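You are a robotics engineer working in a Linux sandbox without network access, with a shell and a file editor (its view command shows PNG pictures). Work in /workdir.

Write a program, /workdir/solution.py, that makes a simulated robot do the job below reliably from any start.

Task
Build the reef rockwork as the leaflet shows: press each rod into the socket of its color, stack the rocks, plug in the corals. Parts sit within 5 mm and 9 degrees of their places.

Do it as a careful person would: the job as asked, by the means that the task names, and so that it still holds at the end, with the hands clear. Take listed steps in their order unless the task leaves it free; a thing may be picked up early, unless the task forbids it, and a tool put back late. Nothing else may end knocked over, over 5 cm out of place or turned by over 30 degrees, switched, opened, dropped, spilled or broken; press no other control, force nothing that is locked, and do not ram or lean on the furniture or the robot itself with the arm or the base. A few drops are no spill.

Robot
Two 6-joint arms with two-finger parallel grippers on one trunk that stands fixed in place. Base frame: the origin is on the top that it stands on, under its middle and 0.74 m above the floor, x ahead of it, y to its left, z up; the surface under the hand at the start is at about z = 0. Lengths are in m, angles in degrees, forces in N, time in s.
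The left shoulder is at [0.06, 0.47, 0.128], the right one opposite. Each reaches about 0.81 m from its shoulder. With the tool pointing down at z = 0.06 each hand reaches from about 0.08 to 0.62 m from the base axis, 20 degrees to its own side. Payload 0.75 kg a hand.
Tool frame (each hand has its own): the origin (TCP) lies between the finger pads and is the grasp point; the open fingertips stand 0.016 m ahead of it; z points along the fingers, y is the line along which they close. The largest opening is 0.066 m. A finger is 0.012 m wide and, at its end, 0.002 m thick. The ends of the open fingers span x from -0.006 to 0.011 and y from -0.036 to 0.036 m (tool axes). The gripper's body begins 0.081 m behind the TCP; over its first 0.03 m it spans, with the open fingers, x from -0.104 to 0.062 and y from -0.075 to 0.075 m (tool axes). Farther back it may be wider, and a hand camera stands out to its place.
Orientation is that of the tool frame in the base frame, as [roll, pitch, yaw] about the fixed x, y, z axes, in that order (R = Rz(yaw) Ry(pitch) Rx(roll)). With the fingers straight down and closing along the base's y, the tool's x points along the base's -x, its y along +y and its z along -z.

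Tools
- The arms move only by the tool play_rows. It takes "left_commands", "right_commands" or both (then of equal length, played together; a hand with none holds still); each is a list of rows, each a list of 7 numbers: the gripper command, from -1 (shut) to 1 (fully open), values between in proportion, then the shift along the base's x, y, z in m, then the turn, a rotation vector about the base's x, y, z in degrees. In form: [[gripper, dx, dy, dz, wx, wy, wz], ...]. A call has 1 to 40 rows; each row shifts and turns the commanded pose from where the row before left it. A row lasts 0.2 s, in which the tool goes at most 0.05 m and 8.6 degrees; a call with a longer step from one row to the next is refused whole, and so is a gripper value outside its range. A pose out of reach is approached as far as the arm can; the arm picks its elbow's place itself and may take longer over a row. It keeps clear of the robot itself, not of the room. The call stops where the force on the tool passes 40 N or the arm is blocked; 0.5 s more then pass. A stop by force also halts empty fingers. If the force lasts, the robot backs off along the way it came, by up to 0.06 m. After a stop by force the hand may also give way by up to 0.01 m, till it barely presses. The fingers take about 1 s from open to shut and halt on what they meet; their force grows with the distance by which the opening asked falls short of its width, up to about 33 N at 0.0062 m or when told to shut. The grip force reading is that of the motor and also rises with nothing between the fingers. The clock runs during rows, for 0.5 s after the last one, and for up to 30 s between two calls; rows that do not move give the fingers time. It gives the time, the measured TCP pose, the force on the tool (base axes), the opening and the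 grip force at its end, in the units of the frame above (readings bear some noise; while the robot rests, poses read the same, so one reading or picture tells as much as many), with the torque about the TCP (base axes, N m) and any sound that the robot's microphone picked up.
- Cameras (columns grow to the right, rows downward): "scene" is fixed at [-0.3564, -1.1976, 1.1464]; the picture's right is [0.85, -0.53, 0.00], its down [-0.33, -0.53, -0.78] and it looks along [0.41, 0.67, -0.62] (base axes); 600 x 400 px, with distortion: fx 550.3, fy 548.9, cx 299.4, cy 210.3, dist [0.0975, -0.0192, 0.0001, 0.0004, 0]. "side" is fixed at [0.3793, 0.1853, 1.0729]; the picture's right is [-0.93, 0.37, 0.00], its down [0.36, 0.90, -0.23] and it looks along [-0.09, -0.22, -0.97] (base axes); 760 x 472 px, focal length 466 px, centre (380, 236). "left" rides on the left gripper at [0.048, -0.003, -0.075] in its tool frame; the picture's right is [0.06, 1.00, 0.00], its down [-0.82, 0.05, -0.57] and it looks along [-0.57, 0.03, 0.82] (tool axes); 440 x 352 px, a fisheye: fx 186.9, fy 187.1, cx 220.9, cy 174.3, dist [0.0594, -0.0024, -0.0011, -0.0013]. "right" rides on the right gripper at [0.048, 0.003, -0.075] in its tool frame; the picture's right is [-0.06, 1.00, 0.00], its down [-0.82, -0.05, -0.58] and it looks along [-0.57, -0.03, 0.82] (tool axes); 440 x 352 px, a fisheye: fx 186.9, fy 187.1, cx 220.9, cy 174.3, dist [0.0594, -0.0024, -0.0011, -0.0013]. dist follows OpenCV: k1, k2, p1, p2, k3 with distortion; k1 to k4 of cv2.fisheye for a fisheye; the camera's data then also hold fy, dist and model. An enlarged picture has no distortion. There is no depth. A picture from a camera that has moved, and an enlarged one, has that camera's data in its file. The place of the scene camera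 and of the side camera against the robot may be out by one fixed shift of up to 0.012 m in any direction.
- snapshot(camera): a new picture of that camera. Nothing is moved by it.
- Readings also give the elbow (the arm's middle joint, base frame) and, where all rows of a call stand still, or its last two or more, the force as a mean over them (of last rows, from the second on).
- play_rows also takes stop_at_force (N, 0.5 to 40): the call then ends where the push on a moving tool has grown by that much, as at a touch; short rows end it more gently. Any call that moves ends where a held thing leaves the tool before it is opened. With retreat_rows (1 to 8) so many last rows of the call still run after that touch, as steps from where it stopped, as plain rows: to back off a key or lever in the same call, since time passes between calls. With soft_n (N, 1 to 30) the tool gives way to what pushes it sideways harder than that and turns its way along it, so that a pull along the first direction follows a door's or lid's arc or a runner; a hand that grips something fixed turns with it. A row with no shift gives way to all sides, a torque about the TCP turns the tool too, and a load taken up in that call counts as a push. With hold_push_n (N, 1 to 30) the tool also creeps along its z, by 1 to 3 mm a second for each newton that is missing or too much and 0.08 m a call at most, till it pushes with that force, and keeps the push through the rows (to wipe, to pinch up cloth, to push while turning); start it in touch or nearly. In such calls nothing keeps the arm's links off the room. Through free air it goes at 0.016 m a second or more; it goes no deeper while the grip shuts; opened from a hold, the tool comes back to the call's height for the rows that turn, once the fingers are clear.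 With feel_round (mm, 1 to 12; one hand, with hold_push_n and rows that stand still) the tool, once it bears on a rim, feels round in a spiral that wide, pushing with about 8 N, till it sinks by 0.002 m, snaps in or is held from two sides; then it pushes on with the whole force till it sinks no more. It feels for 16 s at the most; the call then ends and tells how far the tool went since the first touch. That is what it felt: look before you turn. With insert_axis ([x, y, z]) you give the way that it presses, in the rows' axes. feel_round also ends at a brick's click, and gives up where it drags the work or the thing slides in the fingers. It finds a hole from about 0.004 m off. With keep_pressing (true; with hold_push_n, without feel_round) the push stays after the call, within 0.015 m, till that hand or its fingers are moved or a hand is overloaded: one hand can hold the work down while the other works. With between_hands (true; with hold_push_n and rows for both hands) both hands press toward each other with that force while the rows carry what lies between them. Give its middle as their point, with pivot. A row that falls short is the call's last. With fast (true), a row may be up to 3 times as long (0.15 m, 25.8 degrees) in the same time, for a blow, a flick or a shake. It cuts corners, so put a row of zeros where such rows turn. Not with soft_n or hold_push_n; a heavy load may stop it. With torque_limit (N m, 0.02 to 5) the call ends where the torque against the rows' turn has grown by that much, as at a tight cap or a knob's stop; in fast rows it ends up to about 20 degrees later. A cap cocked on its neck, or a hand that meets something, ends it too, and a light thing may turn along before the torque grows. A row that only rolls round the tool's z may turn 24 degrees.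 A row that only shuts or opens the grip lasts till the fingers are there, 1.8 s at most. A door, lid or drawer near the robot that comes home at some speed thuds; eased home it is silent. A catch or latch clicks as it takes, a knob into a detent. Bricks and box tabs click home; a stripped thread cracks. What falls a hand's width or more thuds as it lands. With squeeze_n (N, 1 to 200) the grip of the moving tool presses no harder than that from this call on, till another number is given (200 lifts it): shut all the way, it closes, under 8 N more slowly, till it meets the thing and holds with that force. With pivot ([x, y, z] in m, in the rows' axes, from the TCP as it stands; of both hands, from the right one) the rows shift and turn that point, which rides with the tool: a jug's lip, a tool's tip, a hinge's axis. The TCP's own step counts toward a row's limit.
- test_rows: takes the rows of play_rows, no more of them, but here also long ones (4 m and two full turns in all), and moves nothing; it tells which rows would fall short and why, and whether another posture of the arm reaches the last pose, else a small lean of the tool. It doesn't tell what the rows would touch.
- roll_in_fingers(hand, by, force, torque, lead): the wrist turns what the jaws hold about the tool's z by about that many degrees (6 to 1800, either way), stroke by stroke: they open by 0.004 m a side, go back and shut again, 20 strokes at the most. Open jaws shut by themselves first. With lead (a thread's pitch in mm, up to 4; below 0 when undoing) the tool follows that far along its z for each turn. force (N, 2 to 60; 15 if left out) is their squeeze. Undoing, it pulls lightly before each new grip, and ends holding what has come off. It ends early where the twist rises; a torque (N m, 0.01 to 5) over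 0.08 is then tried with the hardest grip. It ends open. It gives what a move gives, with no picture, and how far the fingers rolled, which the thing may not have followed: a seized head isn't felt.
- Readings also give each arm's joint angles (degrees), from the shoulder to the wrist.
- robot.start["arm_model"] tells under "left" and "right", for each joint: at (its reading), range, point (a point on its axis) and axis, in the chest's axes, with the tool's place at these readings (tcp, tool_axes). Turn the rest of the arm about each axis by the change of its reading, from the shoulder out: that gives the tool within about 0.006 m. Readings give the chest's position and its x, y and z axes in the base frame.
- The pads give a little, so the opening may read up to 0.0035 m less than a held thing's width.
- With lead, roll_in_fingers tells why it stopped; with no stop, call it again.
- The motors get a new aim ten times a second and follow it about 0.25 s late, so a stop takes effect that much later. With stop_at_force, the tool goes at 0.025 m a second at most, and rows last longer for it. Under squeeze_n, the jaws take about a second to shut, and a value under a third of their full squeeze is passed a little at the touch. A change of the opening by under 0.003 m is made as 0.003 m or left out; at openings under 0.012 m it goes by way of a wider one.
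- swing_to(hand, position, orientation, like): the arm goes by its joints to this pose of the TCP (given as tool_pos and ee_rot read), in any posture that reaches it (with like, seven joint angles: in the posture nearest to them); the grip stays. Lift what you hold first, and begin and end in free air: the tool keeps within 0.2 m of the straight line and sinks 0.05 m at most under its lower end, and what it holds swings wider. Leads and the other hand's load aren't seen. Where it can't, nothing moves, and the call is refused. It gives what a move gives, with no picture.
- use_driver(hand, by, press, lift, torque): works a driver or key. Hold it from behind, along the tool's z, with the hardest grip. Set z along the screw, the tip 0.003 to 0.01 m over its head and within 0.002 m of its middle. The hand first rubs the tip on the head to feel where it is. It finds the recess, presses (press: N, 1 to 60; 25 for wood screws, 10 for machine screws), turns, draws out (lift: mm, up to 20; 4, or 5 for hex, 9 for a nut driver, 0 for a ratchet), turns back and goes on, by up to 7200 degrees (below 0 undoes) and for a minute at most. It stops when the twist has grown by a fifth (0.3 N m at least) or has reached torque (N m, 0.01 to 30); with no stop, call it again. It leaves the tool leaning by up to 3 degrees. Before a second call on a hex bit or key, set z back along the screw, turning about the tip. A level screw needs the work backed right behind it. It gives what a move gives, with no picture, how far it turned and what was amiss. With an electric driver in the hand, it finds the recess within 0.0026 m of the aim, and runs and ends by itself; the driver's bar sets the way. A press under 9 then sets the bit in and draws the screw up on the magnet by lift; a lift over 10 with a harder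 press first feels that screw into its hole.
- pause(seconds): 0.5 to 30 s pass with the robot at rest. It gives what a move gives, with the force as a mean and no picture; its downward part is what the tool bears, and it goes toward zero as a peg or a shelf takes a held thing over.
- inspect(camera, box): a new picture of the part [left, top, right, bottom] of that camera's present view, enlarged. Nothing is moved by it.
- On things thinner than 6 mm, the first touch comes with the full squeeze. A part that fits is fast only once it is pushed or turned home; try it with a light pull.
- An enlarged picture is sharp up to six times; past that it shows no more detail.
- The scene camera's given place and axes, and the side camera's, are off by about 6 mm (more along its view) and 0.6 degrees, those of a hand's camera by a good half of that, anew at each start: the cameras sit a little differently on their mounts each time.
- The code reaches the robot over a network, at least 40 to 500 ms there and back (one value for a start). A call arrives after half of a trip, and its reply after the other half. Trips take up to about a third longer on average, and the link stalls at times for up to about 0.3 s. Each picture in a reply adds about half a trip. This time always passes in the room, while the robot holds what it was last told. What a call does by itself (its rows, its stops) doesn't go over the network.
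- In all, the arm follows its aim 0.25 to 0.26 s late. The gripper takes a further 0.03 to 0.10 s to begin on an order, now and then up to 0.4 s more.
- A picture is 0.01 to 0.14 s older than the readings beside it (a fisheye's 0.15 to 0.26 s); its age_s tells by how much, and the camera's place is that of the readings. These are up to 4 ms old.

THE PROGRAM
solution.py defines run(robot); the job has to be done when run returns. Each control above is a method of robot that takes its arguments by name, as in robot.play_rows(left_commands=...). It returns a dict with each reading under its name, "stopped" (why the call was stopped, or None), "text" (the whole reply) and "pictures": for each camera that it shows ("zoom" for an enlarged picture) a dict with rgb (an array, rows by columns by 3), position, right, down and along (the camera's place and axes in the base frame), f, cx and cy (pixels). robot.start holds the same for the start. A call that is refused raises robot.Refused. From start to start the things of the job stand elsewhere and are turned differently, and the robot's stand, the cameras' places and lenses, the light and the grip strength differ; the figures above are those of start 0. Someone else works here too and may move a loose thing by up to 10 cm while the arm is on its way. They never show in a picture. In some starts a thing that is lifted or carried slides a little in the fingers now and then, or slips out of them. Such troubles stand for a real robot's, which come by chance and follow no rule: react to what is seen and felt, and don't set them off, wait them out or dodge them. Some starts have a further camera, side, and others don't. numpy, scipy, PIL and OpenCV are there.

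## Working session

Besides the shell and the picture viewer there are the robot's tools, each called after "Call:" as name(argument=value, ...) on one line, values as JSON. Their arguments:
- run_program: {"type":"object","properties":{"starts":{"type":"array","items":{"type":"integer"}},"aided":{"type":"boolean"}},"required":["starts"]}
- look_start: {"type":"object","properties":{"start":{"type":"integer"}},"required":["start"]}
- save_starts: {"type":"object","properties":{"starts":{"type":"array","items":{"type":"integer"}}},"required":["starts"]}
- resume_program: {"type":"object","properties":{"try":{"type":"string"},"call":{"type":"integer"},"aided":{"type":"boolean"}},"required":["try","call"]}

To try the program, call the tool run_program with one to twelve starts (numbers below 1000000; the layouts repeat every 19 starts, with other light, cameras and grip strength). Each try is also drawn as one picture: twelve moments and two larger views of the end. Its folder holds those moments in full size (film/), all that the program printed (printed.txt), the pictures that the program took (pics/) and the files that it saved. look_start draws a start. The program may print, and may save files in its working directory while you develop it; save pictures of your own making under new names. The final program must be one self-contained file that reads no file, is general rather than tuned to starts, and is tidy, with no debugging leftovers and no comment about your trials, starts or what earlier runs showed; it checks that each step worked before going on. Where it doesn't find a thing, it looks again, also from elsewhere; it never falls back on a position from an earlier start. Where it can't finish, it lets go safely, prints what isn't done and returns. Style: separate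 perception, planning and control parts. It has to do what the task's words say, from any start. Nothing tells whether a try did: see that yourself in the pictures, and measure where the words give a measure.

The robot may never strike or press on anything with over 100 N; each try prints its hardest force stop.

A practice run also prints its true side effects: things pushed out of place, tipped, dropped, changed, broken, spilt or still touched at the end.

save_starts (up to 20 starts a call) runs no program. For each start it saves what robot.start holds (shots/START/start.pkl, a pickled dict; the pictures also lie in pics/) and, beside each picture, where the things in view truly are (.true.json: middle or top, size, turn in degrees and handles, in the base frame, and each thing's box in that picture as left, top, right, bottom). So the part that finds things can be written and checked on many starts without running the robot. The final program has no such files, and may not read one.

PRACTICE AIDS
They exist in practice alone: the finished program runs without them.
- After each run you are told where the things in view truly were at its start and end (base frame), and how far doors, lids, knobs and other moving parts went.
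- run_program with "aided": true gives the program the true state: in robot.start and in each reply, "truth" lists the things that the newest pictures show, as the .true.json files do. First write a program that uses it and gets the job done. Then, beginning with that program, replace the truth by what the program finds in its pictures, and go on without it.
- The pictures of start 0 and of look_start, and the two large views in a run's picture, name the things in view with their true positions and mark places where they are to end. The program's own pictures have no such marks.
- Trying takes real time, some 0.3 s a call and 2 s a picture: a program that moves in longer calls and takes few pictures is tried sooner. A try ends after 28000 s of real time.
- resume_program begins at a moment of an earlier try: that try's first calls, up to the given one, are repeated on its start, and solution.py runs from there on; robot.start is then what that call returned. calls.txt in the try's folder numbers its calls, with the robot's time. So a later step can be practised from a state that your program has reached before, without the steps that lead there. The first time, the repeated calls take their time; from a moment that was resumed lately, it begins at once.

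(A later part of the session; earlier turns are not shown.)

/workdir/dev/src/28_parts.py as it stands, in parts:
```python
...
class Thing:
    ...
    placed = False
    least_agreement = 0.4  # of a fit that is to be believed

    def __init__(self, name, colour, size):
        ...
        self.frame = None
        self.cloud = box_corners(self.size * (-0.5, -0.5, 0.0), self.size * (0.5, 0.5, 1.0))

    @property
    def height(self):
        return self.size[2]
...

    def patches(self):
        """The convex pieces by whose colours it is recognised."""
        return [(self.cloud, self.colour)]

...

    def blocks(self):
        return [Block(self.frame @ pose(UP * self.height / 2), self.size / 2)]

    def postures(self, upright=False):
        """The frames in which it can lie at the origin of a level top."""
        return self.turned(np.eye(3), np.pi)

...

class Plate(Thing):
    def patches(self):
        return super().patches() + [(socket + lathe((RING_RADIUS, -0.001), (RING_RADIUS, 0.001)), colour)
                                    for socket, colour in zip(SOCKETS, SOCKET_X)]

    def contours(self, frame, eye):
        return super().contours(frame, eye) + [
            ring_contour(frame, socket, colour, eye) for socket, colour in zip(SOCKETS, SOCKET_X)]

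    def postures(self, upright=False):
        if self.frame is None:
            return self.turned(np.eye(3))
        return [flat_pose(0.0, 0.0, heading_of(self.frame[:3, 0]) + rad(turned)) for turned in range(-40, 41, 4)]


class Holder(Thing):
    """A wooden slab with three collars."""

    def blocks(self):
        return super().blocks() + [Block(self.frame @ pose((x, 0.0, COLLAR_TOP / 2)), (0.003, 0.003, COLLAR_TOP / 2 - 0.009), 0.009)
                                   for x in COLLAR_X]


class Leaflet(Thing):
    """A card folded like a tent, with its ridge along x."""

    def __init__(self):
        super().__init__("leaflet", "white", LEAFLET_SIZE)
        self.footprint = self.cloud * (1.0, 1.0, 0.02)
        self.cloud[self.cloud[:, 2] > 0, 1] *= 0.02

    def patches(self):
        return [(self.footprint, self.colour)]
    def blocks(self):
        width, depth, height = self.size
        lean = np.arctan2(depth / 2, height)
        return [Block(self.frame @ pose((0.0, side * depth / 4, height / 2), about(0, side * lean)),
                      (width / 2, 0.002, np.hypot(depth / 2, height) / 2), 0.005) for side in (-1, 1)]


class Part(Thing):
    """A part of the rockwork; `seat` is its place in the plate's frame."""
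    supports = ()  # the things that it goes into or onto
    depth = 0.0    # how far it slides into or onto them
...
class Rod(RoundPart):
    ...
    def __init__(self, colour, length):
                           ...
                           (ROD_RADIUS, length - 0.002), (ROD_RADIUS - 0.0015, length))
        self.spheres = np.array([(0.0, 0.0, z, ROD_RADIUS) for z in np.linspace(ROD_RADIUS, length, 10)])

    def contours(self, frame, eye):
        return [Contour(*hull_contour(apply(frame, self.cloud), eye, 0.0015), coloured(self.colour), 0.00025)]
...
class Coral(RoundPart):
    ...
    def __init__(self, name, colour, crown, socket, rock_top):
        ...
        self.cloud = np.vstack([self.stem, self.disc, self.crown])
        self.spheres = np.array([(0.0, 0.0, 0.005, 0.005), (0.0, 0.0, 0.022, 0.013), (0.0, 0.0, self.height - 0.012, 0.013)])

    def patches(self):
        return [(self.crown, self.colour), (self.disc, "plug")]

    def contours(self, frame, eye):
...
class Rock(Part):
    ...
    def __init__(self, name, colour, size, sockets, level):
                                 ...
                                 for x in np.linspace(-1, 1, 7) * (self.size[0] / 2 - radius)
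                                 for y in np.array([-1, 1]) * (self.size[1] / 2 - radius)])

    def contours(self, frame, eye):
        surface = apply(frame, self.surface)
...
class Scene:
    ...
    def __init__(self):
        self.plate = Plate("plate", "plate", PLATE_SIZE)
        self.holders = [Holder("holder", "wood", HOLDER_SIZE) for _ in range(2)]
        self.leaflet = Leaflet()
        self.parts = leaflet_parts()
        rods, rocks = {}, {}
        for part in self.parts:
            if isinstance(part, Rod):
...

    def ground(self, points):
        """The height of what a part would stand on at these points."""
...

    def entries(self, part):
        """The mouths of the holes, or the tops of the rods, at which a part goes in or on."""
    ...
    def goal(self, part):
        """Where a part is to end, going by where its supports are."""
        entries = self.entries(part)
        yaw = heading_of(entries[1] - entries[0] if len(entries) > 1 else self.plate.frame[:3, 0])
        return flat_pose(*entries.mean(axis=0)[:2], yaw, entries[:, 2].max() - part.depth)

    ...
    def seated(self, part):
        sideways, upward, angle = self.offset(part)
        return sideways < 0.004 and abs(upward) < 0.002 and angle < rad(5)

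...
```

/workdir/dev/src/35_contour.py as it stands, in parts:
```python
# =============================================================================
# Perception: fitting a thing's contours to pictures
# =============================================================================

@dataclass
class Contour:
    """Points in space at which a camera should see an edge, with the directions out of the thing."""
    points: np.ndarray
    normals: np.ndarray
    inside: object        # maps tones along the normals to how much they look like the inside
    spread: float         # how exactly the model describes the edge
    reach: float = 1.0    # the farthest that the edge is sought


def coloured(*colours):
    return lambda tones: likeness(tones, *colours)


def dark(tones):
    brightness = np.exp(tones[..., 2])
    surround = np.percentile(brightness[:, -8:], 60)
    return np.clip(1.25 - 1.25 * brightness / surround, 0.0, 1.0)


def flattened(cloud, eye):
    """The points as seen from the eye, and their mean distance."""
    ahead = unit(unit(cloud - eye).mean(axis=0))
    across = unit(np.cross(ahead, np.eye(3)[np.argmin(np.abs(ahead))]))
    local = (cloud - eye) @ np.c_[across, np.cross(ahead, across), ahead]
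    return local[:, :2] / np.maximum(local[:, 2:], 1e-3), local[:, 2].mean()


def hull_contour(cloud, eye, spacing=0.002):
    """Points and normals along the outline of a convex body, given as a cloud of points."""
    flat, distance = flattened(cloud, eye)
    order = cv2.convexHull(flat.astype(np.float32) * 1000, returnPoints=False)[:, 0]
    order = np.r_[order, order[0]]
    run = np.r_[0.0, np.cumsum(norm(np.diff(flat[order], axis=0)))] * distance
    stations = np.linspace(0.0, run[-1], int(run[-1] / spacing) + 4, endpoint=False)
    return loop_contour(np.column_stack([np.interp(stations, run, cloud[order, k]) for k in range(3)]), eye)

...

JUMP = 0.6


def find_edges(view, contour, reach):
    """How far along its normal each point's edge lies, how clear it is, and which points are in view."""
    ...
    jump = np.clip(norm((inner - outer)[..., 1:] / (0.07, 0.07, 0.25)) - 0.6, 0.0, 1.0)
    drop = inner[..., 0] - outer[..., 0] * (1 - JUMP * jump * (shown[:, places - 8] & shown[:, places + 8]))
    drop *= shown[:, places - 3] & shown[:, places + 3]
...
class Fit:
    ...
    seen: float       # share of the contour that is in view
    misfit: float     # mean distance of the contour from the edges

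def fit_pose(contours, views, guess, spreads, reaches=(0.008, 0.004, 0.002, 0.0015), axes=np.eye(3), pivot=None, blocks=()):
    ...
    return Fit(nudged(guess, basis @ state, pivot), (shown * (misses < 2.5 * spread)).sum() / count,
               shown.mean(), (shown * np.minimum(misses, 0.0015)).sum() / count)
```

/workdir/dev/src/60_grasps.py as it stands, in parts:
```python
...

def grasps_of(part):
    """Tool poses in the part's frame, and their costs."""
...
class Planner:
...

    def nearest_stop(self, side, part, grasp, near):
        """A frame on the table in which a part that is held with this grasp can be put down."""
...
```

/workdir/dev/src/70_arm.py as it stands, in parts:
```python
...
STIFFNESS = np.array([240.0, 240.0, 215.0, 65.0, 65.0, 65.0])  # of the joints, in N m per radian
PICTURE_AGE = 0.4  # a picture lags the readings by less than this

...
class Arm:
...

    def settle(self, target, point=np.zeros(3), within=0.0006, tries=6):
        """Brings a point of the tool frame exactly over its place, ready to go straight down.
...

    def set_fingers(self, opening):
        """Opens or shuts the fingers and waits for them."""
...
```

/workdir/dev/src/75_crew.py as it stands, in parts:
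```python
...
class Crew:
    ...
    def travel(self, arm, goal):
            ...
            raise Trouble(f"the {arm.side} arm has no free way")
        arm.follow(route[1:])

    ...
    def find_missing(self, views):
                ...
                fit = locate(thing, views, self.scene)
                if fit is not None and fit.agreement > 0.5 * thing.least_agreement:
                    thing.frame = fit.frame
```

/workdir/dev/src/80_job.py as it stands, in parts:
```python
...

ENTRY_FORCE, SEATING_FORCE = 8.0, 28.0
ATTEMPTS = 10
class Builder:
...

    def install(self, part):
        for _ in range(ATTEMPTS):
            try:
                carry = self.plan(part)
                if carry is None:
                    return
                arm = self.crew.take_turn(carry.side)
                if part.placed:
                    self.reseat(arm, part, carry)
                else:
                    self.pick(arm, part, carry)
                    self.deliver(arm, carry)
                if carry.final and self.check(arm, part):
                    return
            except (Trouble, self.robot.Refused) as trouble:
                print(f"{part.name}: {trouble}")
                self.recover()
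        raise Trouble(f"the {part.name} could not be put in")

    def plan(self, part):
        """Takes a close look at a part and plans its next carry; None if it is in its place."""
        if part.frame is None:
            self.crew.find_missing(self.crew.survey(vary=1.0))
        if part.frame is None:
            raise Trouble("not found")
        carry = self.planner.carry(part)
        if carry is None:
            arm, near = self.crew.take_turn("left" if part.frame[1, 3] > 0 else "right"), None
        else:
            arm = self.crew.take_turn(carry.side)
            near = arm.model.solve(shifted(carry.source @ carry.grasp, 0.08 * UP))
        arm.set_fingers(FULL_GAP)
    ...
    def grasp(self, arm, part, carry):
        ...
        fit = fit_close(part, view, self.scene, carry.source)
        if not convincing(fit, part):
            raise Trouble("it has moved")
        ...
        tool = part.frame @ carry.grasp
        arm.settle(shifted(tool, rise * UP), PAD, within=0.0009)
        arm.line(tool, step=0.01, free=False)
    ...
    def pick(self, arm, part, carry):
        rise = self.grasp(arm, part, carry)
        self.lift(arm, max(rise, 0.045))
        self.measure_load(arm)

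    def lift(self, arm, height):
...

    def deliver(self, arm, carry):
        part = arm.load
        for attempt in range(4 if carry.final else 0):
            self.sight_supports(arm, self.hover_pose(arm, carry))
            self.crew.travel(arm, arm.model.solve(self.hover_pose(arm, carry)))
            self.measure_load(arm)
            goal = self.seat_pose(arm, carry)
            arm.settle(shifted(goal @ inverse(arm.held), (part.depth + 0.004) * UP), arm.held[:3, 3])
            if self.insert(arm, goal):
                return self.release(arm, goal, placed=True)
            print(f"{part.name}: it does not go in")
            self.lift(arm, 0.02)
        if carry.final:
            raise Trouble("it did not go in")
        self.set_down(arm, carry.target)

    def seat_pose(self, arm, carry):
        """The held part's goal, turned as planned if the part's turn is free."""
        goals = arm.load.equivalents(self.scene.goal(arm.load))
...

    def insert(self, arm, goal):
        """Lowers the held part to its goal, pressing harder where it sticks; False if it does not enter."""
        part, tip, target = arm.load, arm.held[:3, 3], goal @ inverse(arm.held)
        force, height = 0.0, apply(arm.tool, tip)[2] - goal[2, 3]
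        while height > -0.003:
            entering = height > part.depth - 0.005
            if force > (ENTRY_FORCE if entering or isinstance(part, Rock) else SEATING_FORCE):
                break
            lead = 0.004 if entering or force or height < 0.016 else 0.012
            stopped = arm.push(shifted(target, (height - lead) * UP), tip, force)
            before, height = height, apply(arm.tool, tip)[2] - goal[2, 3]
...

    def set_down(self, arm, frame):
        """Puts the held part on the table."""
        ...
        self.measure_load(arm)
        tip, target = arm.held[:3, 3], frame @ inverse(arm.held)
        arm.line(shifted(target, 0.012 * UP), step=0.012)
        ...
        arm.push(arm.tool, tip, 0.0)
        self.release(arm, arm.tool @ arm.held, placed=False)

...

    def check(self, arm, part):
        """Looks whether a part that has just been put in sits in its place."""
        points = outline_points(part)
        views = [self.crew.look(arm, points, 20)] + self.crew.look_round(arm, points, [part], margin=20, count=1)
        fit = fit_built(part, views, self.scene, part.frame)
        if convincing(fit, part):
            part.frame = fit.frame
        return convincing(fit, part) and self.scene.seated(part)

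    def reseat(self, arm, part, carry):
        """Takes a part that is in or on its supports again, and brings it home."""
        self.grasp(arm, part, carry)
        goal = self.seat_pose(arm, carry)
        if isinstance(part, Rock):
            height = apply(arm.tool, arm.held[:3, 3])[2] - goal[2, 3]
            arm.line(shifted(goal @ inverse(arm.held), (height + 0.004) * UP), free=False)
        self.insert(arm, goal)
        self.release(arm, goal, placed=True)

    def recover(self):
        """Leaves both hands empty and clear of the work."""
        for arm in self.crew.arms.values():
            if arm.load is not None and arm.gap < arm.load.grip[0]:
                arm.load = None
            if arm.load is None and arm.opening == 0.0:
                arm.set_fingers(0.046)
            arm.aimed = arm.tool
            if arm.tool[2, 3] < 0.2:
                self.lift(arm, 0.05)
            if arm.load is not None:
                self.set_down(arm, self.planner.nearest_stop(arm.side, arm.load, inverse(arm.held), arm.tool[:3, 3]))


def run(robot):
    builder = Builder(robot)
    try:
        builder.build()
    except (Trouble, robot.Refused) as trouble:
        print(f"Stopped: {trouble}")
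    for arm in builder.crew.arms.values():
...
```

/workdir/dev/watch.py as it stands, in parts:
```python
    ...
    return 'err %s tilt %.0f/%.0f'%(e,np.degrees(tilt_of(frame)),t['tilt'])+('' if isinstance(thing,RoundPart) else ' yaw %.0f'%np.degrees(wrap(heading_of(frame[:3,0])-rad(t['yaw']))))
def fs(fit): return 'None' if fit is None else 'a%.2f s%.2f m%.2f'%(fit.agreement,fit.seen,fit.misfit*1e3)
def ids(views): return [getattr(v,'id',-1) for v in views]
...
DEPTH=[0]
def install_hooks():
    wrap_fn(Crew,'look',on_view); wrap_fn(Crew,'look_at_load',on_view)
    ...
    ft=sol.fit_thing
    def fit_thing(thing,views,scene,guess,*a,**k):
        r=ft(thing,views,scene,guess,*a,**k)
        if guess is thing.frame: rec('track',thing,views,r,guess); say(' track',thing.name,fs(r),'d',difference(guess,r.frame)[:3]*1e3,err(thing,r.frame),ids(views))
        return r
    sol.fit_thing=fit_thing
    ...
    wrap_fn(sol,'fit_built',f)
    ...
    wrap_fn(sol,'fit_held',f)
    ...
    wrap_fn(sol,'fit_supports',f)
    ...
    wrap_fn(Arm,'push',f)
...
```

```bash
cd /workdir/dev/src; python3 - <<'E'
def sub(f,a,b,n=1):
    s=open(f).read(); assert a in s,(f,a); open(f,'w').write(s.replace(a,b) if n==0 else s.replace(a,b,n))
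def between(f,a,b,new):
    s=open(f).read(); i=s.index(a); j=s.index(b,i) if b else len(s); open(f,'w').write(s[:i]+new+s[j:])
sub('35_contour.py','JUMP = 0.6\n\n\n',''); sub('35_contour.py','JUMP * jump','0.6 * jump')
sub('35_contour.py','''    reach: float = 1.0    # the farthest that the edge is sought
''','''    reach: float = 1.0    # the farthest that the edge is sought

    def past(self, blocks, eye):
        """The part of it that the blocks do not hide."""
        free = np.ones(len(self.points), bool)
        for block in blocks:
            free &= ~block.hides(self.points + 0.001 * self.normals, eye)
        return Contour(self.points[free], self.normals[free], self.inside, self.spread, self.reach)
''')
P='28_parts.py'
sub(P,'''(0.5, 0.5, 1.0))

''','''(0.5, 0.5, 1.0))
        self.shape = [Block(pose(UP * self.height / 2), self.size / 2)]

''')
between(P,'''    def blocks(self):
        return [Block(self.frame @ pose(UP * self.height / 2), self.size / 2)]''','''    def postures''','''    def blocks(self, frame=None):
        frame = self.frame if frame is None else frame
        return [Block(frame @ block.frame, block.half, block.radius) for block in self.shape]

    def lookalikes(self, frame):
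        """Frames in which it would look much the same."""
        return []

''')
between(P,'class Plate(Thing):','    def postures(self, upright=False):\n        if self.frame is None','''class Plate(Thing):
    """The base plate; it is recognised together with the parts that have been put on it."""

    def __init__(self, parts):
        super().__init__("plate", "plate", PLATE_SIZE)
        self.parts = parts

    def built(self, frame):
        return [(part, frame @ inverse(self.frame) @ part.frame) for part in self.parts if part.placed]

    def patches(self):
        rings = [(socket + lathe((RING_RADIUS, -0.001), (RING_RADIUS, 0.001)), colour) for socket, colour in zip(SOCKETS, SOCKET_X)]
        rocks = [(apply(frame, part.cloud), part.colour) for part, frame in self.built(pose()) if isinstance(part, Rock)]
        return super().patches() + rings + rocks

    def contours(self, frame, eye):
        built = self.built(frame)
        own = super().contours(frame, eye) + [ring_contour(frame, socket, colour, eye) for socket, colour in zip(SOCKETS, SOCKET_X)]
        contours = []
        for thing, found in [(self, own)] + [(part, part.contours(place, eye)) for part, place in built]:
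            hiding = [block for part, place in built if part is not thing for block in part.blocks(place)]
            hiding += self.blocks(shifted(frame, -0.001 * UP)) if thing is not self else []
            contours += [contour.past(hiding, eye) for contour in found]
        return contours

''')
between(P,'''    def blocks(self):
        return super().blocks() + [''','class Leaflet','''    def __init__(self):
        super().__init__("holder", "wood", HOLDER_SIZE)
        self.shape += [Block(pose((x, 0.0, COLLAR_TOP / 2)), (0.003, 0.003, COLLAR_TOP / 2 - 0.009), 0.009) for x in COLLAR_X]


''')
between(P,'''
    def patches(self):
        return [(self.footprint''','class Part(Thing)','''        width, depth, height = self.size
        self.shape = [Block(pose((0.0, side * depth / 4, height / 2), about(0, side * np.arctan2(depth / 2, height))),
                            (width / 2, 0.002, np.hypot(depth / 2, height) / 2), 0.005) for side in (-1, 1)]

    def patches(self):
        return [(self.footprint, self.colour)]


''')
between(P,'''    def blocks(self):
        return [Block(self.frame @ pose(UP * self.height / 2), (0.0''','    def postures','')
sub(P,'''np.linspace(ROD_RADIUS, length, 10)])
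''','''np.linspace(ROD_RADIUS, length, 10)])
        self.shape = [Block(pose(UP * length / 2), (0.0, 0.0, length / 2 - 0.003), ROD_RADIUS)]
''')
between(P,'''    def blocks(self):
        middle = (DISC''','    def postures','')
sub(P,'''(0.0, 0.0, self.height - 0.012, 0.013)])
''','''(0.0, 0.0, self.height - 0.012, 0.013)])
        middle = (DISC_BOTTOM + self.height) / 2
        self.shape = [Block(pose(UP * DISC_BOTTOM / 2), (0.0, 0.0, DISC_BOTTOM / 2 - 0.004), ROD_RADIUS),
                      Block(pose(UP * middle), (0.005, 0.005, middle - DISC_BOTTOM - 0.008), 0.008)]
''')
between(P,'''    def blocks(self):
        return [Block(self.frame @ pose(UP * self.height / 2), self.size / 2 - 0.014''','    def postures','''    def lookalikes(self, frame):
        middle = UP * self.height / 2
        return [frame @ pose(middle, about(axis, np.pi)) @ pose(-middle) for axis in range(3)]

''')
sub(P,'''(self.size[1] / 2 - radius)])
''','''(self.size[1] / 2 - radius)])
        self.shape = [Block(pose(UP * self.height / 2), self.size / 2 - 0.014, 0.014)]
''')
between(P,'''        self.plate = Plate(''','''        rods, rocks''','''        self.parts = leaflet_parts()
        self.plate, self.holders, self.leaflet = Plate(self.parts), [Holder(), Holder()], Leaflet()
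''')
sub(P,'''    def ground(self, points):''','''    def hiding(self, thing):
        """The blocks that may hide a thing."""
        return self.blocks([thing, *(part for part in self.parts if part.placed and thing is self.plate)])

    def ground(self, points):''')
sub(P,'''    def entries(self, part):''','''    def resting(self, thing):
        """A thing's frame, set level on its ground if it stands about upright."""
        x, y, z = thing.frame[:3, 3]
        ground = self.ground(thing.frame[None, :3, 3])[0] if isinstance(thing, Part) else 0.0
        if thing.placed or tilt_of(thing.frame) > rad(8) or abs(z - ground) > 0.008:
            return thing.frame
        return flat_pose(x, y, heading_of(thing.frame[:3, 0]), ground)

    def entries(self, part):''')
sub(P,'''        entries = self.entries(part)
        yaw = heading_of(entries[1] - entries[0] if len(entries) > 1 else self.plate.frame[:3, 0])
        return flat_pose(*entries.mean(axis=0)[:2], yaw, entries[:, 2].max() - part.depth)''','''        return flat_pose(*self.entries(part).mean(axis=0)[:2], heading_of(self.plate.frame[:3, 0]), part.seat[2, 3])''')
sub(P,'''abs(upward) < 0.002 and''','''abs(upward) < 0.003 and''')
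between('45_search.py','def fit_thing',None,'''def fit_thing(thing, views, scene, guess):
    """Fits a thing that rests near the guessed pose, in the few views that show it best."""
    points = apply(guess, thing.cloud)
    middle = points.mean(axis=0)
    worth = [(view.shows(view.project(points[None])).mean() + 0.01) * unit(view.eye - middle)[2] / view.grain(middle) for view in views]
    views = [views[index] for index in np.argsort(worth)[::-1][:4]]
    lean = 0.15 if tilt_of(guess) > rad(10) else 0.04 if isinstance(thing, Rod) else 0.012
    spreads = (0.01, 0.01, 0.0, 0.0, 0.0, 0.1) if thing is scene.plate else (0.01, 0.01, 0.003, lean, lean, 0.3)
    return fit_pose(thing.contours, views, guess, spreads, pivot=middle, blocks=scene.hiding(thing))


def right_way_round(thing, views, scene, fit):
    """The best of a fit and the fits of the thing turned round or over."""
    if fit.agreement > 0.9 or fit.agreement < 0.25:
        return fit
    fits = [fit] + [fit_thing(thing, views, scene, frame) for frame in thing.lookalikes(fit.frame)]
    return max(fits, key=lambda each: each.agreement + 0.04 * (each is fit) + 0.04 * each.frame[2, 2])


def locate(thing, views, scene, area=TABLE_AREA, places=3, turns=2):
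    """The best fit of the thing within an area, or None if nothing there looks like it."""
    best, result = 0.0, None
    for score, frame in Search(thing, views, scene, area).proposals(thing.postures(), places, turns):
        fit = fit_thing(thing, views, scene, frame)
        if fit.agreement * (score + 0.5) > best:
            best, result = fit.agreement * (score + 0.5), fit
    return result and right_way_round(thing, views, scene, result)
''')
open('47_track.py','w').write('''# =============================================================================
# Perception: keeping the scene up to date
# =============================================================================

MOVED_BY = 0.13  # how far a loose thing may have been moved


def convincing(fit):
    return fit is not None and fit.count > 20 and fit.agreement > 0.45


def outline_points(thing):
    """The corners of the box round a thing."""
    return apply(thing.frame, box_corners(thing.size * (-0.45, -0.45, 0.05), thing.size * (0.45, 0.45, 1.0)))


def track(thing, views, scene, least_seen=0.0):
    """Fits a known thing anew, or finds where it has been moved; tells whether the views show it."""
    fit = fit_thing(thing, views, scene, scene.resting(thing))
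    if fit.seen < least_seen:
        return False
    fit = right_way_round(thing, views, scene, fit)
    if fit.agreement < 0.65:
        moved = locate(thing, views, scene, area_round(thing, MOVED_BY))
        fit = moved if convincing(moved) and moved.agreement > fit.agreement + 0.1 else fit
    if convincing(fit):
        scene.move(thing, fit.frame)
    return convincing(fit)


def track_neighbours(part, views, scene):
    for thing in scene.known([scene.leaflet, part]):
        if not thing.placed and min(block.distance(part.middle) for block in thing.blocks()) < 0.12:
            track(thing, views, scene, least_seen=0.55)


def fit_close(part, view, scene, guess):
    """Refines the pose of a part that is about to be grasped."""
    lean = 0.03 if tilt_of(guess) > rad(10) else 0.012
    return fit_pose(part.contours, [view], guess, (0.004, 0.004, 0.002, lean, lean, 0.05), (0.006, 0.003, 0.002, 0.0015),
                    pivot=apply(guess, UP * part.height / 2), blocks=scene.hiding(part))


def fit_held(part, view, held):
    """Fits a part in the fingers, which was last at `held` in the tool frame and may have slid since."""
    def attempt(step, spreads, reaches):
        return fit_pose(part.contours, [view], view.tool @ nudged(held, step, PAD), spreads, reaches,
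                        axes=view.tool[:3, :3], pivot=apply(view.tool, PAD))

    firm = attempt(np.zeros(6), (0.0012, 0.0015, 0.0012, 0.02, 0.02, 0.02), (0.004, 0.002, 0.0015))
    pitches = (0.0,) if firm.agreement > 0.7 else (0.0, -0.25, 0.25, -0.5, 0.5)
    loose = min((attempt(np.r_[0, 0, 0, 0, pitch, 0], (0.006, 0.002, 0.006, 0.04, 0.2, 0.04), (0.01, 0.005, 0.002, 0.0015))
                 for pitch in pitches), key=lambda fit: fit.misfit)
    return loose if loose.misfit < 0.8 * firm.misfit - 0.00003 else firm


def fit_plate(point, views, scene):
    """Refines the pose of the plate, with what it carries, from views of the place round a point."""
    plate = scene.plate
    fit = fit_pose(plate.contours, views, plate.frame, (0.004, 0.004, 0.0, 0.0, 0.0, 0.012), pivot=point, blocks=scene.hiding(plate))
    if convincing(fit):
        scene.move(plate, fit.frame)
    return fit


def fit_built(part, views, scene, guess, play=0.003):
    """Fits a part that is in or on its supports, or nearly."""
    spreads = (play, play, play, 8 * play, 8 * play, 30 * play)
    hiding = scene.blocks([part, *(support for support in part.supports if isinstance(support, Rod))])
    return fit_pose(part.contours, views, guess, spreads, (2 * play, 0.003, 0.002, 0.0015), blocks=hiding)


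def fit_supports(part, views, scene):
    """Refines the poses of what a part goes into or onto; tells whether the views show it."""
    fit_plate(scene.entries(part).mean(axis=0), views, scene)
    if isinstance(part, Rod):
        return convincing(fit_pose(ring_contours(part.colour), views, pose(scene.entries(part)[0]), np.full(6, 0.0005), (0.0015,)))
    fits = [fit_built(support, views, scene, support.frame, 0.0015) for support in part.supports]
    if isinstance(part, Coral) and convincing(fits[0]):
        part.supports[0].frame = fits[0].frame
    return all(convincing(fit) and norm(difference(fit.frame, support.frame)[:2]) < 0.003
               for fit, support in zip(fits, part.supports))
''')
sub('35_contour.py','''    misfit: float ''','''    count: int        # of its points in view
    misfit: float ''')
sub('35_contour.py','''shown.mean(), (shown''','''shown.mean(), int(shown.sum()), (shown''')
sub(P,'''    least_agreement = 0.4  # of a fit that is to be believed
''','')
sub('75_crew.py','0.5 * thing.least_agreement','0.3')
sub('75_crew.py','arm.follow(route[1:])','arm.follow(route[1:], step=0.04)')
sub('70_arm.py','within=0.0006, tries=6','within=0.001, tries=3')
J='80_job.py'
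between(J,'    def install','    def plan','''    def install(self, part):
        for _ in range(ATTEMPTS):
            try:
                if self.advance(part):
                    return
            except (Trouble, self.robot.Refused) as trouble:
                print(f"{part.name}: {trouble}")
                part.placed = False
                self.recover()
        raise Trouble(f"the {part.name} could not be put in")

    def advance(self, part):
        """Does the next thing that a part needs; tells whether it now sits in its place."""
        side = None if part.placed else self.inspect(part)
        if part.placed and isinstance(part, Rock) and self.scene.seated(part):
            return True
        carry = self.planner.press(part) if part.placed and isinstance(part, Rod) else self.planner.carry(part, side)
        if carry is None:
            raise Trouble("no arm can take it")
        arm = self.crew.take_turn(carry.side)
        if part.placed:
            pressed = self.press(arm, part, carry) if isinstance(part, Rod) else self.reseat(arm, part, carry)
        else:
            self.pick(arm, part, carry)
            if not carry.final:
                self.set_down(arm, carry.target)
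                return False
            pressed = self.deliver(arm, carry)
        return self.check(arm, part) and pressed

''')
between(J,'    def plan','    def grasp','''    def inspect(self, part):
        """Takes a close look at a part and at what is near it; tells which arm did."""
        if part.frame is None:
            self.crew.find_missing(self.crew.survey(vary=1.0))
        if part.frame is None:
            raise Trouble("not found")
        carry = self.planner.carry(part)
        if carry is None:
            arm, near = self.crew.take_turn("left" if part.frame[1, 3] > 0 else "right"), None
        else:
            arm = self.crew.take_turn(carry.side)
            near = arm.model.solve(shifted(carry.source @ carry.grasp, 0.08 * UP))
        arm.set_fingers(FULL_GAP)
        views = self.crew.look_round(arm, outline_points(part), [part], near, above=LOOSE_TOP + 0.01)
        if not track(part, views, self.scene):
            part.frame = None
            raise Trouble("it is not where it was")
        track_neighbours(part, views, self.scene)
        part.placed = self.scene.engaged(part)
        return arm.side

''')
sub(J,'convincing(fit, part)','convincing(fit)',0)
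sub(J,'PAD, within=0.0009)','PAD, within=0.0012)')
sub(J,'''        self.lift(arm, max(rise, 0.045))
        self.measure_load(arm)
''','''        self.lift(arm, max(rise, 0.045))
        self.measure_load(arm)
''')
between(J,'    def deliver','    def seat_pose','''    def deliver(self, arm, carry):
        """Brings the held part to its place and lets go; tells whether it was pressed home."""
        part = arm.load
        for _ in range(4):
            self.sight_supports(arm, self.hover_pose(arm, carry))
            self.crew.travel(arm, arm.model.solve(self.hover_pose(arm, carry)))
            self.measure_load(arm)
            goal = self.seat_pose(arm, carry)
            arm.settle(shifted(goal @ inverse(arm.held), (part.depth + 0.004) * UP), arm.held[:3, 3])
            height, home = self.insert(arm, goal)
            if height < part.depth - ENTRY:
                self.release(arm, shifted(goal, max(height, 0.0) * UP), placed=True)
                return home
            print(f"{part.name}: it does not go in")
            self.lift(arm, 0.02)
        raise Trouble("it did not go in")

''')
between(J,'    def insert','    def set_down','''    def insert(self, arm, goal):
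        """Lowers the held part toward its goal; tells how far short it ends, and whether it is home."""
        part = arm.load
        height, home = arm.bear_down(goal @ inverse(arm.held), arm.held[:3, 3], part.depth - ENTRY,
                                     SLIDING_FORCE if isinstance(part, Rock) else SEATING_FORCE)
        if arm.gap < part.grip[0]:
            raise Trouble("it slipped out of the fingers")
        return height, home or isinstance(part, Rock)

''')
between(J,'''        tip, target = arm.held[:3, 3], frame @ inverse(arm.held)''','''        self.release(arm, arm.tool @ arm.held''','''        target = frame @ inverse(arm.held)
        arm.line(shifted(target, 0.012 * UP), step=0.012)
        arm.bear_down(shifted(target, -0.008 * UP), arm.held[:3, 3], -1.0, 0.0)
''')
between(J,'    def check','    def recover','''    def check(self, arm, part):
        """Looks whether a part that has just been put in sits in its place."""
        scene, points = self.scene, outline_points(part)
        views = [self.crew.look(arm, points, 25)] + self.crew.look_round(arm, points, [part], margin=25, count=1)
        part.placed = False
        fit_plate(part.middle, views, scene)
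        fit = fit_built(part, views, scene, part.frame)
        if not convincing(fit):
            raise Trouble("it is not where it was put")
        part.frame = fit.frame
        part.placed = scene.engaged(part)
        if scene.seated(part) and isinstance(part, Rod):
            part.frame = scene.goal(part)
        return scene.seated(part)

    def reseat(self, arm, part, carry):
        """Takes a part that is in or on its supports again, and brings it home."""
        self.grasp(arm, part, carry)
        goal = self.seat_pose(arm, carry)
        if isinstance(part, Rock):
            height = apply(arm.tool, arm.held[:3, 3])[2] - goal[2, 3]
            arm.line(shifted(goal @ inverse(arm.held), (height + 0.004) * UP), free=False)
        home = self.insert(arm, goal)[1]
        self.release(arm, goal, placed=True)
        return home

    def press(self, arm, rod, carry):
        """Presses a rod home by its top, with the shut fingers."""
        top, tool = apply(inverse(carry.grasp), UP * rod.height), carry.source @ carry.grasp
        arm.set_fingers(0.0)
        self.crew.travel(arm, arm.model.solve(shifted(tool, 0.025 * UP)))
        arm.settle(shifted(tool, 0.005 * UP), top, within=0.0008, tries=5)
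        home = arm.bear_down(shifted(tool, (rod.seat[2, 3] - rod.frame[2, 3]) * UP), top, np.inf, SEATING_FORCE)[1]
        self.lift(arm, 0.04)
        arm.set_fingers(rod.opening)
        rod.frame = self.scene.goal(rod)
        return home

''')
sub(J,'ENTRY_FORCE, SEATING_FORCE = 8.0, 28.0','''SLIDING_FORCE, SEATING_FORCE = 5.0, 30.0
ENTRY = 0.005  # a part that has gone in so far is past the chamfers''')
sub('70_arm.py','''    def set_fingers''','''    def bear_down(self, target, point, entered, most):
        """Lowers a point of the tool to its place at the target, pressing harder where it sticks.

        The force stays light above the height `entered`. Tells how far over its place the point ends,
        and whether something snapped or took the whole force there.
        """
        def height():
            return apply(self.tool, point)[2] - apply(target, point)[2]

        force, home = 0.0, False
        while height() > -0.003 and not home:
            before, light = height(), height() > entered
            if force > (min(most, LIGHT_FORCE) if light else most):
                home = before < 0.003
                break
            lead = 0.0015 if force else 0.0035 if light or before < 0.016 else 0.012
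            if self.push(shifted(target, (before - lead) * UP), point, force):
                break
            home = "snap" in str(self.reply.get("heard"))
            if before - height() < 0.0008:
                force += 5.0
            elif before - height() > 0.003:
                force = max(force - 5.0, 0.0)
        result = height(), home
        self.push(self.tool, point, 0.0)
        return result

    def set_fingers''')
sub('70_arm.py','PICTURE_AGE =','LIGHT_FORCE = 10.0\nPICTURE_AGE =')
sub('60_grasps.py','''    def nearest_stop''','''    def press(self, rod):
        """How to set the ends of the shut fingers on top of a rod, or None."""
        pitches = np.array([0, 10, 20, 30, 40])
        rotations = hand_rotation(0.0, rad(pitches))
        ends = np.array([(0.007 if pitch else 0.0025, 0.0, 0.016) for pitch in pitches])
        grasps = pose(UP * rod.height - np.einsum("nij,nj->ni", rotations, ends), rotations)
        ratings = {side: self.at_source(side, rod, grasps) for side in self.models}
        side = max(ratings, key=lambda each: (ratings[each][1] - pitches / 15).max())
        frames, merits = ratings[side]
        best = np.argmax(merits - pitches / 15)
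        return Carry(side, grasps[best], frames[best], frames[best], True) if np.isfinite(merits[best]) else None

    def nearest_stop''')
# watch
W='../watch.py'
sub(W,"if guess is thing.frame: rec(","if sys._getframe(1).f_code.co_name=='track': rec(")
sub(W,"def f(r,dt,part,views,scene,guess): rec('built'","def f(r,dt,part,views,scene,guess,*a): rec('built'")
sub(W,"    def f(r,dt,part,views,scene): say(' supports',r,'plate',err(scene.plate,scene.plate.frame),ids(views))","""    def f(r,dt,point,views,scene): rec('plate',scene.plate,views,r); say(' plate',fs(r),err(scene.plate,r.frame),ids(views))
    wrap_fn(sol,'fit_plate',f)
    def f(r,dt,part,views,scene): r or say(' supports FAIL')""")
between(W,'    ins=Builder.insert','    def f(r,dt,arm,target,point=np.zeros','''    bd=Arm.bear_down
    def bear_down(arm,target,point,*a,**k):
        P.clear(); g=apply(target,point); e0=(apply(arm.tool,point)-g)*1e3
        try: r=bd(arm,target,point,*a,**k)
        finally: say(' down',e0,' '.join('%d:%.0f'%(f,m)+'(%.1f %.1f %.1f)'%tuple((p-g)*1e3) for f,p,m in P))
        return r
    Arm.bear_down=bear_down
''')
sub(W,"plan=Builder.plan","plan=Builder.advance"); sub(W,"Builder.plan=plan2","Builder.advance=plan2")
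sub(W,"'a%.2f s%.2f m%.2f'%(fit.agreement,fit.seen,fit.misfit*1e3)","'a%.2f s%.2f n%d'%(fit.agreement,fit.seen,getattr(fit,'count',0))")
E
cd ..; python3 build.py; cat > t.py <<'E'
from watch import *
L=load('021_start334')
for r in L['fits']:
    R[0]=type('x',(),{'truth':r['truth']}); sc,th=scene_of(r); V=L['V'][r['views']]
    if r['kind']=='locate' and r['name'][:5] in ('beige','green','grey ') and 'rod' not in r['name']:
        t=time.time(); f=locate(th,V,sc,*([area_round(th,.13)] if th.frame is not None else [])); print(th.name,fs(f),err(th,f.frame),round(time.time()-t))
    if r['kind']=='built' and r['views'][0] in (63,81,87,90,118):
        T=r['truth']['rock base plate']; sc.plate.frame=flat_pose(T['centre'][0]-.001,T['centre'][1]+.005,rad(T['yaw']))
        for p in sc.parts:
            if p.placed: p.frame=sc.goal(p)
        t=time.time(); f=fit_plate(th.middle,V,sc); print('plate',r['views'],fs(f),err(sc.plate,f.frame),round(time.time()-t,1))
        if r['views'][0]==87: print(fit_supports(sc.parts[3],V,sc))
    if r['kind']=='track' and r['name']=='plate' and r['views'][0] in (92,106,112):
        sc.move(sc.plate,shifted(flat_pose(*sc.plate.frame[:2,3],heading_of(sc.plate.frame[:3,0])+.1),(.05,.06,0))); t=time.time()
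        print('moved',track(sc.plate,V,sc),err(sc.plate,sc.plate.frame),round(time.time()-t,1))
E
python3 t.py
```

```text
beige rock a0.95 s1.00 n552 err [-2.   1.3 -1.2] tilt 0/0 yaw 2 3
grey rock a0.64 s0.91 n453 err [-8.5  4.9 -2.6] tilt 0/0 yaw 179 3
green brain coral a0.83 s1.00 n311 err [0.8 3.3 5. ] tilt 0/0 3
green brain coral a0.98 s1.00 n311 err [ 0.1  2.8 -0. ] tilt 0/0 5
green brain coral a0.98 s1.00 n316 err [0.1 2.9 0.1] tilt 0/0 7
plate [63, 64] a0.97 s0.46 n336 err [-3.3  3.6  0. ] tilt 0/0 yaw 0 0.4
plate [81, 82] a1.00 s0.22 n226 err [-3.5  3.5 -0. ] tilt 0/0 yaw 1 0.6
plate [87, 88] a0.98 s0.23 n226 err [-3.6  3.7  0. ] tilt 0/0 yaw 1 0.5
True
plate [90, 91] a0.80 s0.50 n536 err [-3.8  5.6  0. ] tilt 0/0 yaw 1 0.6
moved True err [-2.8  3.7  0. ] tilt 0/0 yaw 2 1.6
moved True err [-3.2  2.5 -0. ] tilt 0/0 yaw 2 1.6
moved True err [-2.   2.7  0. ] tilt 0/0 yaw 0 2.4
plate [118, 119] a0.71 s0.41 n442 err [-3.2  2.5  0. ] tilt 0/0 yaw 0 0.7
beige rock a0.81 s0.98 n271 err [-2.5  2.1 -3.6] tilt 9/0 yaw 0 1
```

Call:
run_program(starts=[334,19], aided=true)

```text
start 334: the program ran to its end; ended at 2008 s after 925 calls; force stops 0; side effects: none; picture: runs/022_start334/film.png
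truly, at the start (base frame, m): rock base plate middle [0.241, 0.089, 0.009], turned -82.0 degrees; white rock middle [0.407, -0.002, 0.021], turned 14.0 degrees; beige rock middle [0.067, -0.233, 0.021], turned 47.0 degrees; purple rock middle [0.109, -0.132, 0.025], turned 16.0 degrees; pink rock middle [0.378, 0.109, 0.016], turned -59.0 degrees; grey rock middle [0.465, 0.4, 0.018], turned -29.0 degrees; long arch rock middle [0.334, 0.354, 0.015], turned -92.0 degrees; teal staghorn coral middle [0.448, -0.135, 0.028], turned -1.0 degrees; orange polyp coral middle [0.392, -0.249, 0.019], turned -107.0 degrees; green brain coral middle [0.255, -0.418, 0.022], turned -1.0 degrees; orange rod middle [0.201, 0.364, 0.06], turned -104.0 degrees; yellow rod middle [0.188, 0.311, 0.044], turned -104.0 degrees; green rod middle [0.215, 0.418, 0.051], turned -104.0 degrees; rod holder middle [0.201, 0.364, 0.014], turned -104.0 degrees; frag holder middle [0.33, -0.24, 0.014], turned -90.0 degrees; leaflet middle [0.612, 0.093, 0.133], turned -84.0 degrees
truly, at the end (base frame, m): rock base plate middle [0.24, 0.09, 0.009], turned -82.0 degrees; white rock middle [0.225, 0.184, 0.039], turned -82.0 degrees; beige rock middle [0.241, 0.073, 0.039], turned -81.0 degrees; purple rock middle [0.254, -0.014, 0.043], turned -82.0 degrees; pink rock middle [0.378, 0.052, 0.016], turned 46.0 degrees; grey rock middle [0.257, -0.013, 0.086], turned -82.0 degrees; long arch rock middle [0.235, 0.13, 0.075], turned 98.0 degrees; teal staghorn coral middle [0.379, 0.05, 0.045], turned -127.0 degrees; orange polyp coral middle [0.392, -0.249, 0.019], turned -107.0 degrees; green brain coral middle [0.255, -0.418, 0.022], turned -1.0 degrees; orange rod middle [0.226, 0.184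, 0.056], turned -142.0 degrees; yellow rod middle [0.242, 0.075, 0.04], turned -112.0 degrees; green rod middle [0.255, -0.014, 0.047], turned -148.0 degrees; rod holder middle [0.201, 0.362, 0.014], turned -105.0 degrees; frag holder middle [0.33, -0.24, 0.014], turned -90.0 degrees
357 long arch rock: it has moved
504 teal staghorn coral: it does not go in
509 teal staghorn coral: looking for the plate
517 teal staghorn coral: looking for the plate
525 teal staghorn coral: looking for the plate
525 teal staghorn coral: the right arm cannot get a view of the plate
551 teal staghorn coral: looking for the plate
559 teal staghorn coral: looking for the plate
567 teal staghorn coral: looking for the plate
571 teal staghorn coral: its place was not found
597 teal staghorn coral: looking for the plate
605 teal staghorn coral: looking for the plate
613 teal staghorn coral: looking for the plate
617 teal staghorn coral: its place was not found
643 teal staghorn coral: looking for the plate
651 teal staghorn coral: looking for the plate
659 teal staghorn coral: looking for the plate
659 teal staghorn coral: the left arm cannot get a view of the plate
672 teal staghorn coral: it is not where it was
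716 teal staghorn coral: looking for the plate
724 teal staghorn coral: looking for the plate
732 teal staghorn coral: looking for the plate
736 teal staghorn coral: its place was not found
763 teal staghorn coral: looking for the plate
771 teal staghorn coral: looking for the plate
779 teal staghorn coral: looking for the plate
783 teal staghorn coral: its place was not found
808 teal staghorn coral: looking for the plate
816 teal staghorn coral: looking for the plate
824 teal staghorn coral: looking for the plate
828 teal staghorn coral: its place was not found
853 teal staghorn coral: looking for the plate
861 teal staghorn coral: looking for the plate
869 teal staghorn coral: looking for the plate
869 teal staghorn coral: the left arm cannot get a view of the plate
896 teal staghorn coral: looking for the plate
904 teal staghorn coral: looking for the plate
912 teal staghorn coral: looking for the plate
916 teal staghorn coral: its place was not found
924 Stopped: the teal staghorn coral could not be put in
calls 925 real 2326 cpu 246

start 19: the program ran to its end; ended at 1100 s after 668 calls; force stops 0; side effects: none; picture: runs/022_start19/film.png
truly, at the start (base frame, m): rock base plate middle [0.242, -0.013, 0.009], turned 70.0 degrees; white rock middle [0.56, -0.303, 0.021], turned 79.0 degrees; beige rock middle [0.15, -0.32, 0.021], turned -23.0 degrees; purple rock middle [0.444, -0.369, 0.025], turned -147.0 degrees; pink rock middle [0.074, 0.281, 0.016], turned 34.0 degrees; grey rock middle [0.416, 0.276, 0.018], turned 1.0 degrees; long arch rock middle [0.427, 0.103, 0.015], turned -96.0 degrees; teal staghorn coral middle [0.428, -0.235, 0.028], turned 28.0 degrees; orange polyp coral middle [0.407, -0.14, 0.019],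 turned -71.0 degrees; green brain coral middle [0.241, -0.299, 0.013], turned -75.0 degrees; orange rod middle [0.267, 0.337, 0.06], turned -95.0 degrees; yellow rod middle [0.262, 0.282, 0.044], turned -95.0 degrees; green rod middle [0.272, 0.391, 0.051], turned -95.0 degrees; frag holder middle [0.311, -0.286, 0.014], turned -93.0 degrees; leaflet middle [0.582, 0.063, 0.133], turned -88.0 degrees; rod holder middle [0.267, 0.337, 0.014], turned -95.0 degrees
truly, at the end (base frame, m): rock base plate middle [0.242, -0.014, 0.009], turned 70.0 degrees; white rock middle [0.21, -0.103, 0.039], turned 74.0 degrees; beige rock middle [0.248, 0.001, 0.039], turned 71.0 degrees; purple rock middle [0.276, 0.085, 0.043], turned 70.0 degrees; pink rock middle [0.21, -0.102, 0.106], turned 70.0 degrees; grey rock middle [0.275, 0.085, 0.086], turned 70.0 degrees; long arch rock middle [0.228, -0.052, 0.075], turned 70.0 degrees; teal staghorn coral middle [0.21, -0.103, 0.135], turned 69.0 degrees; orange polyp coral middle [0.246, -0.001, 0.095], turned -65.0 degrees; green brain coral middle [0.276, 0.085, 0.111], turned 144.0 degrees; orange rod middle [0.21, -0.103, 0.056], turned -150.0 degrees; green rod middle [0.277, 0.085, 0.047], turned -139.0 degrees; rod holder middle [0.264, 0.335, 0.014], turned -95.0 degrees; frag holder middle [0.311, -0.286, 0.014], turned -93.0 degrees
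134 yellow rod: it does not go in
217 white rock: it has moved
612 green brain coral: it does not go in
calls 668 real 1442 cpu 127
```

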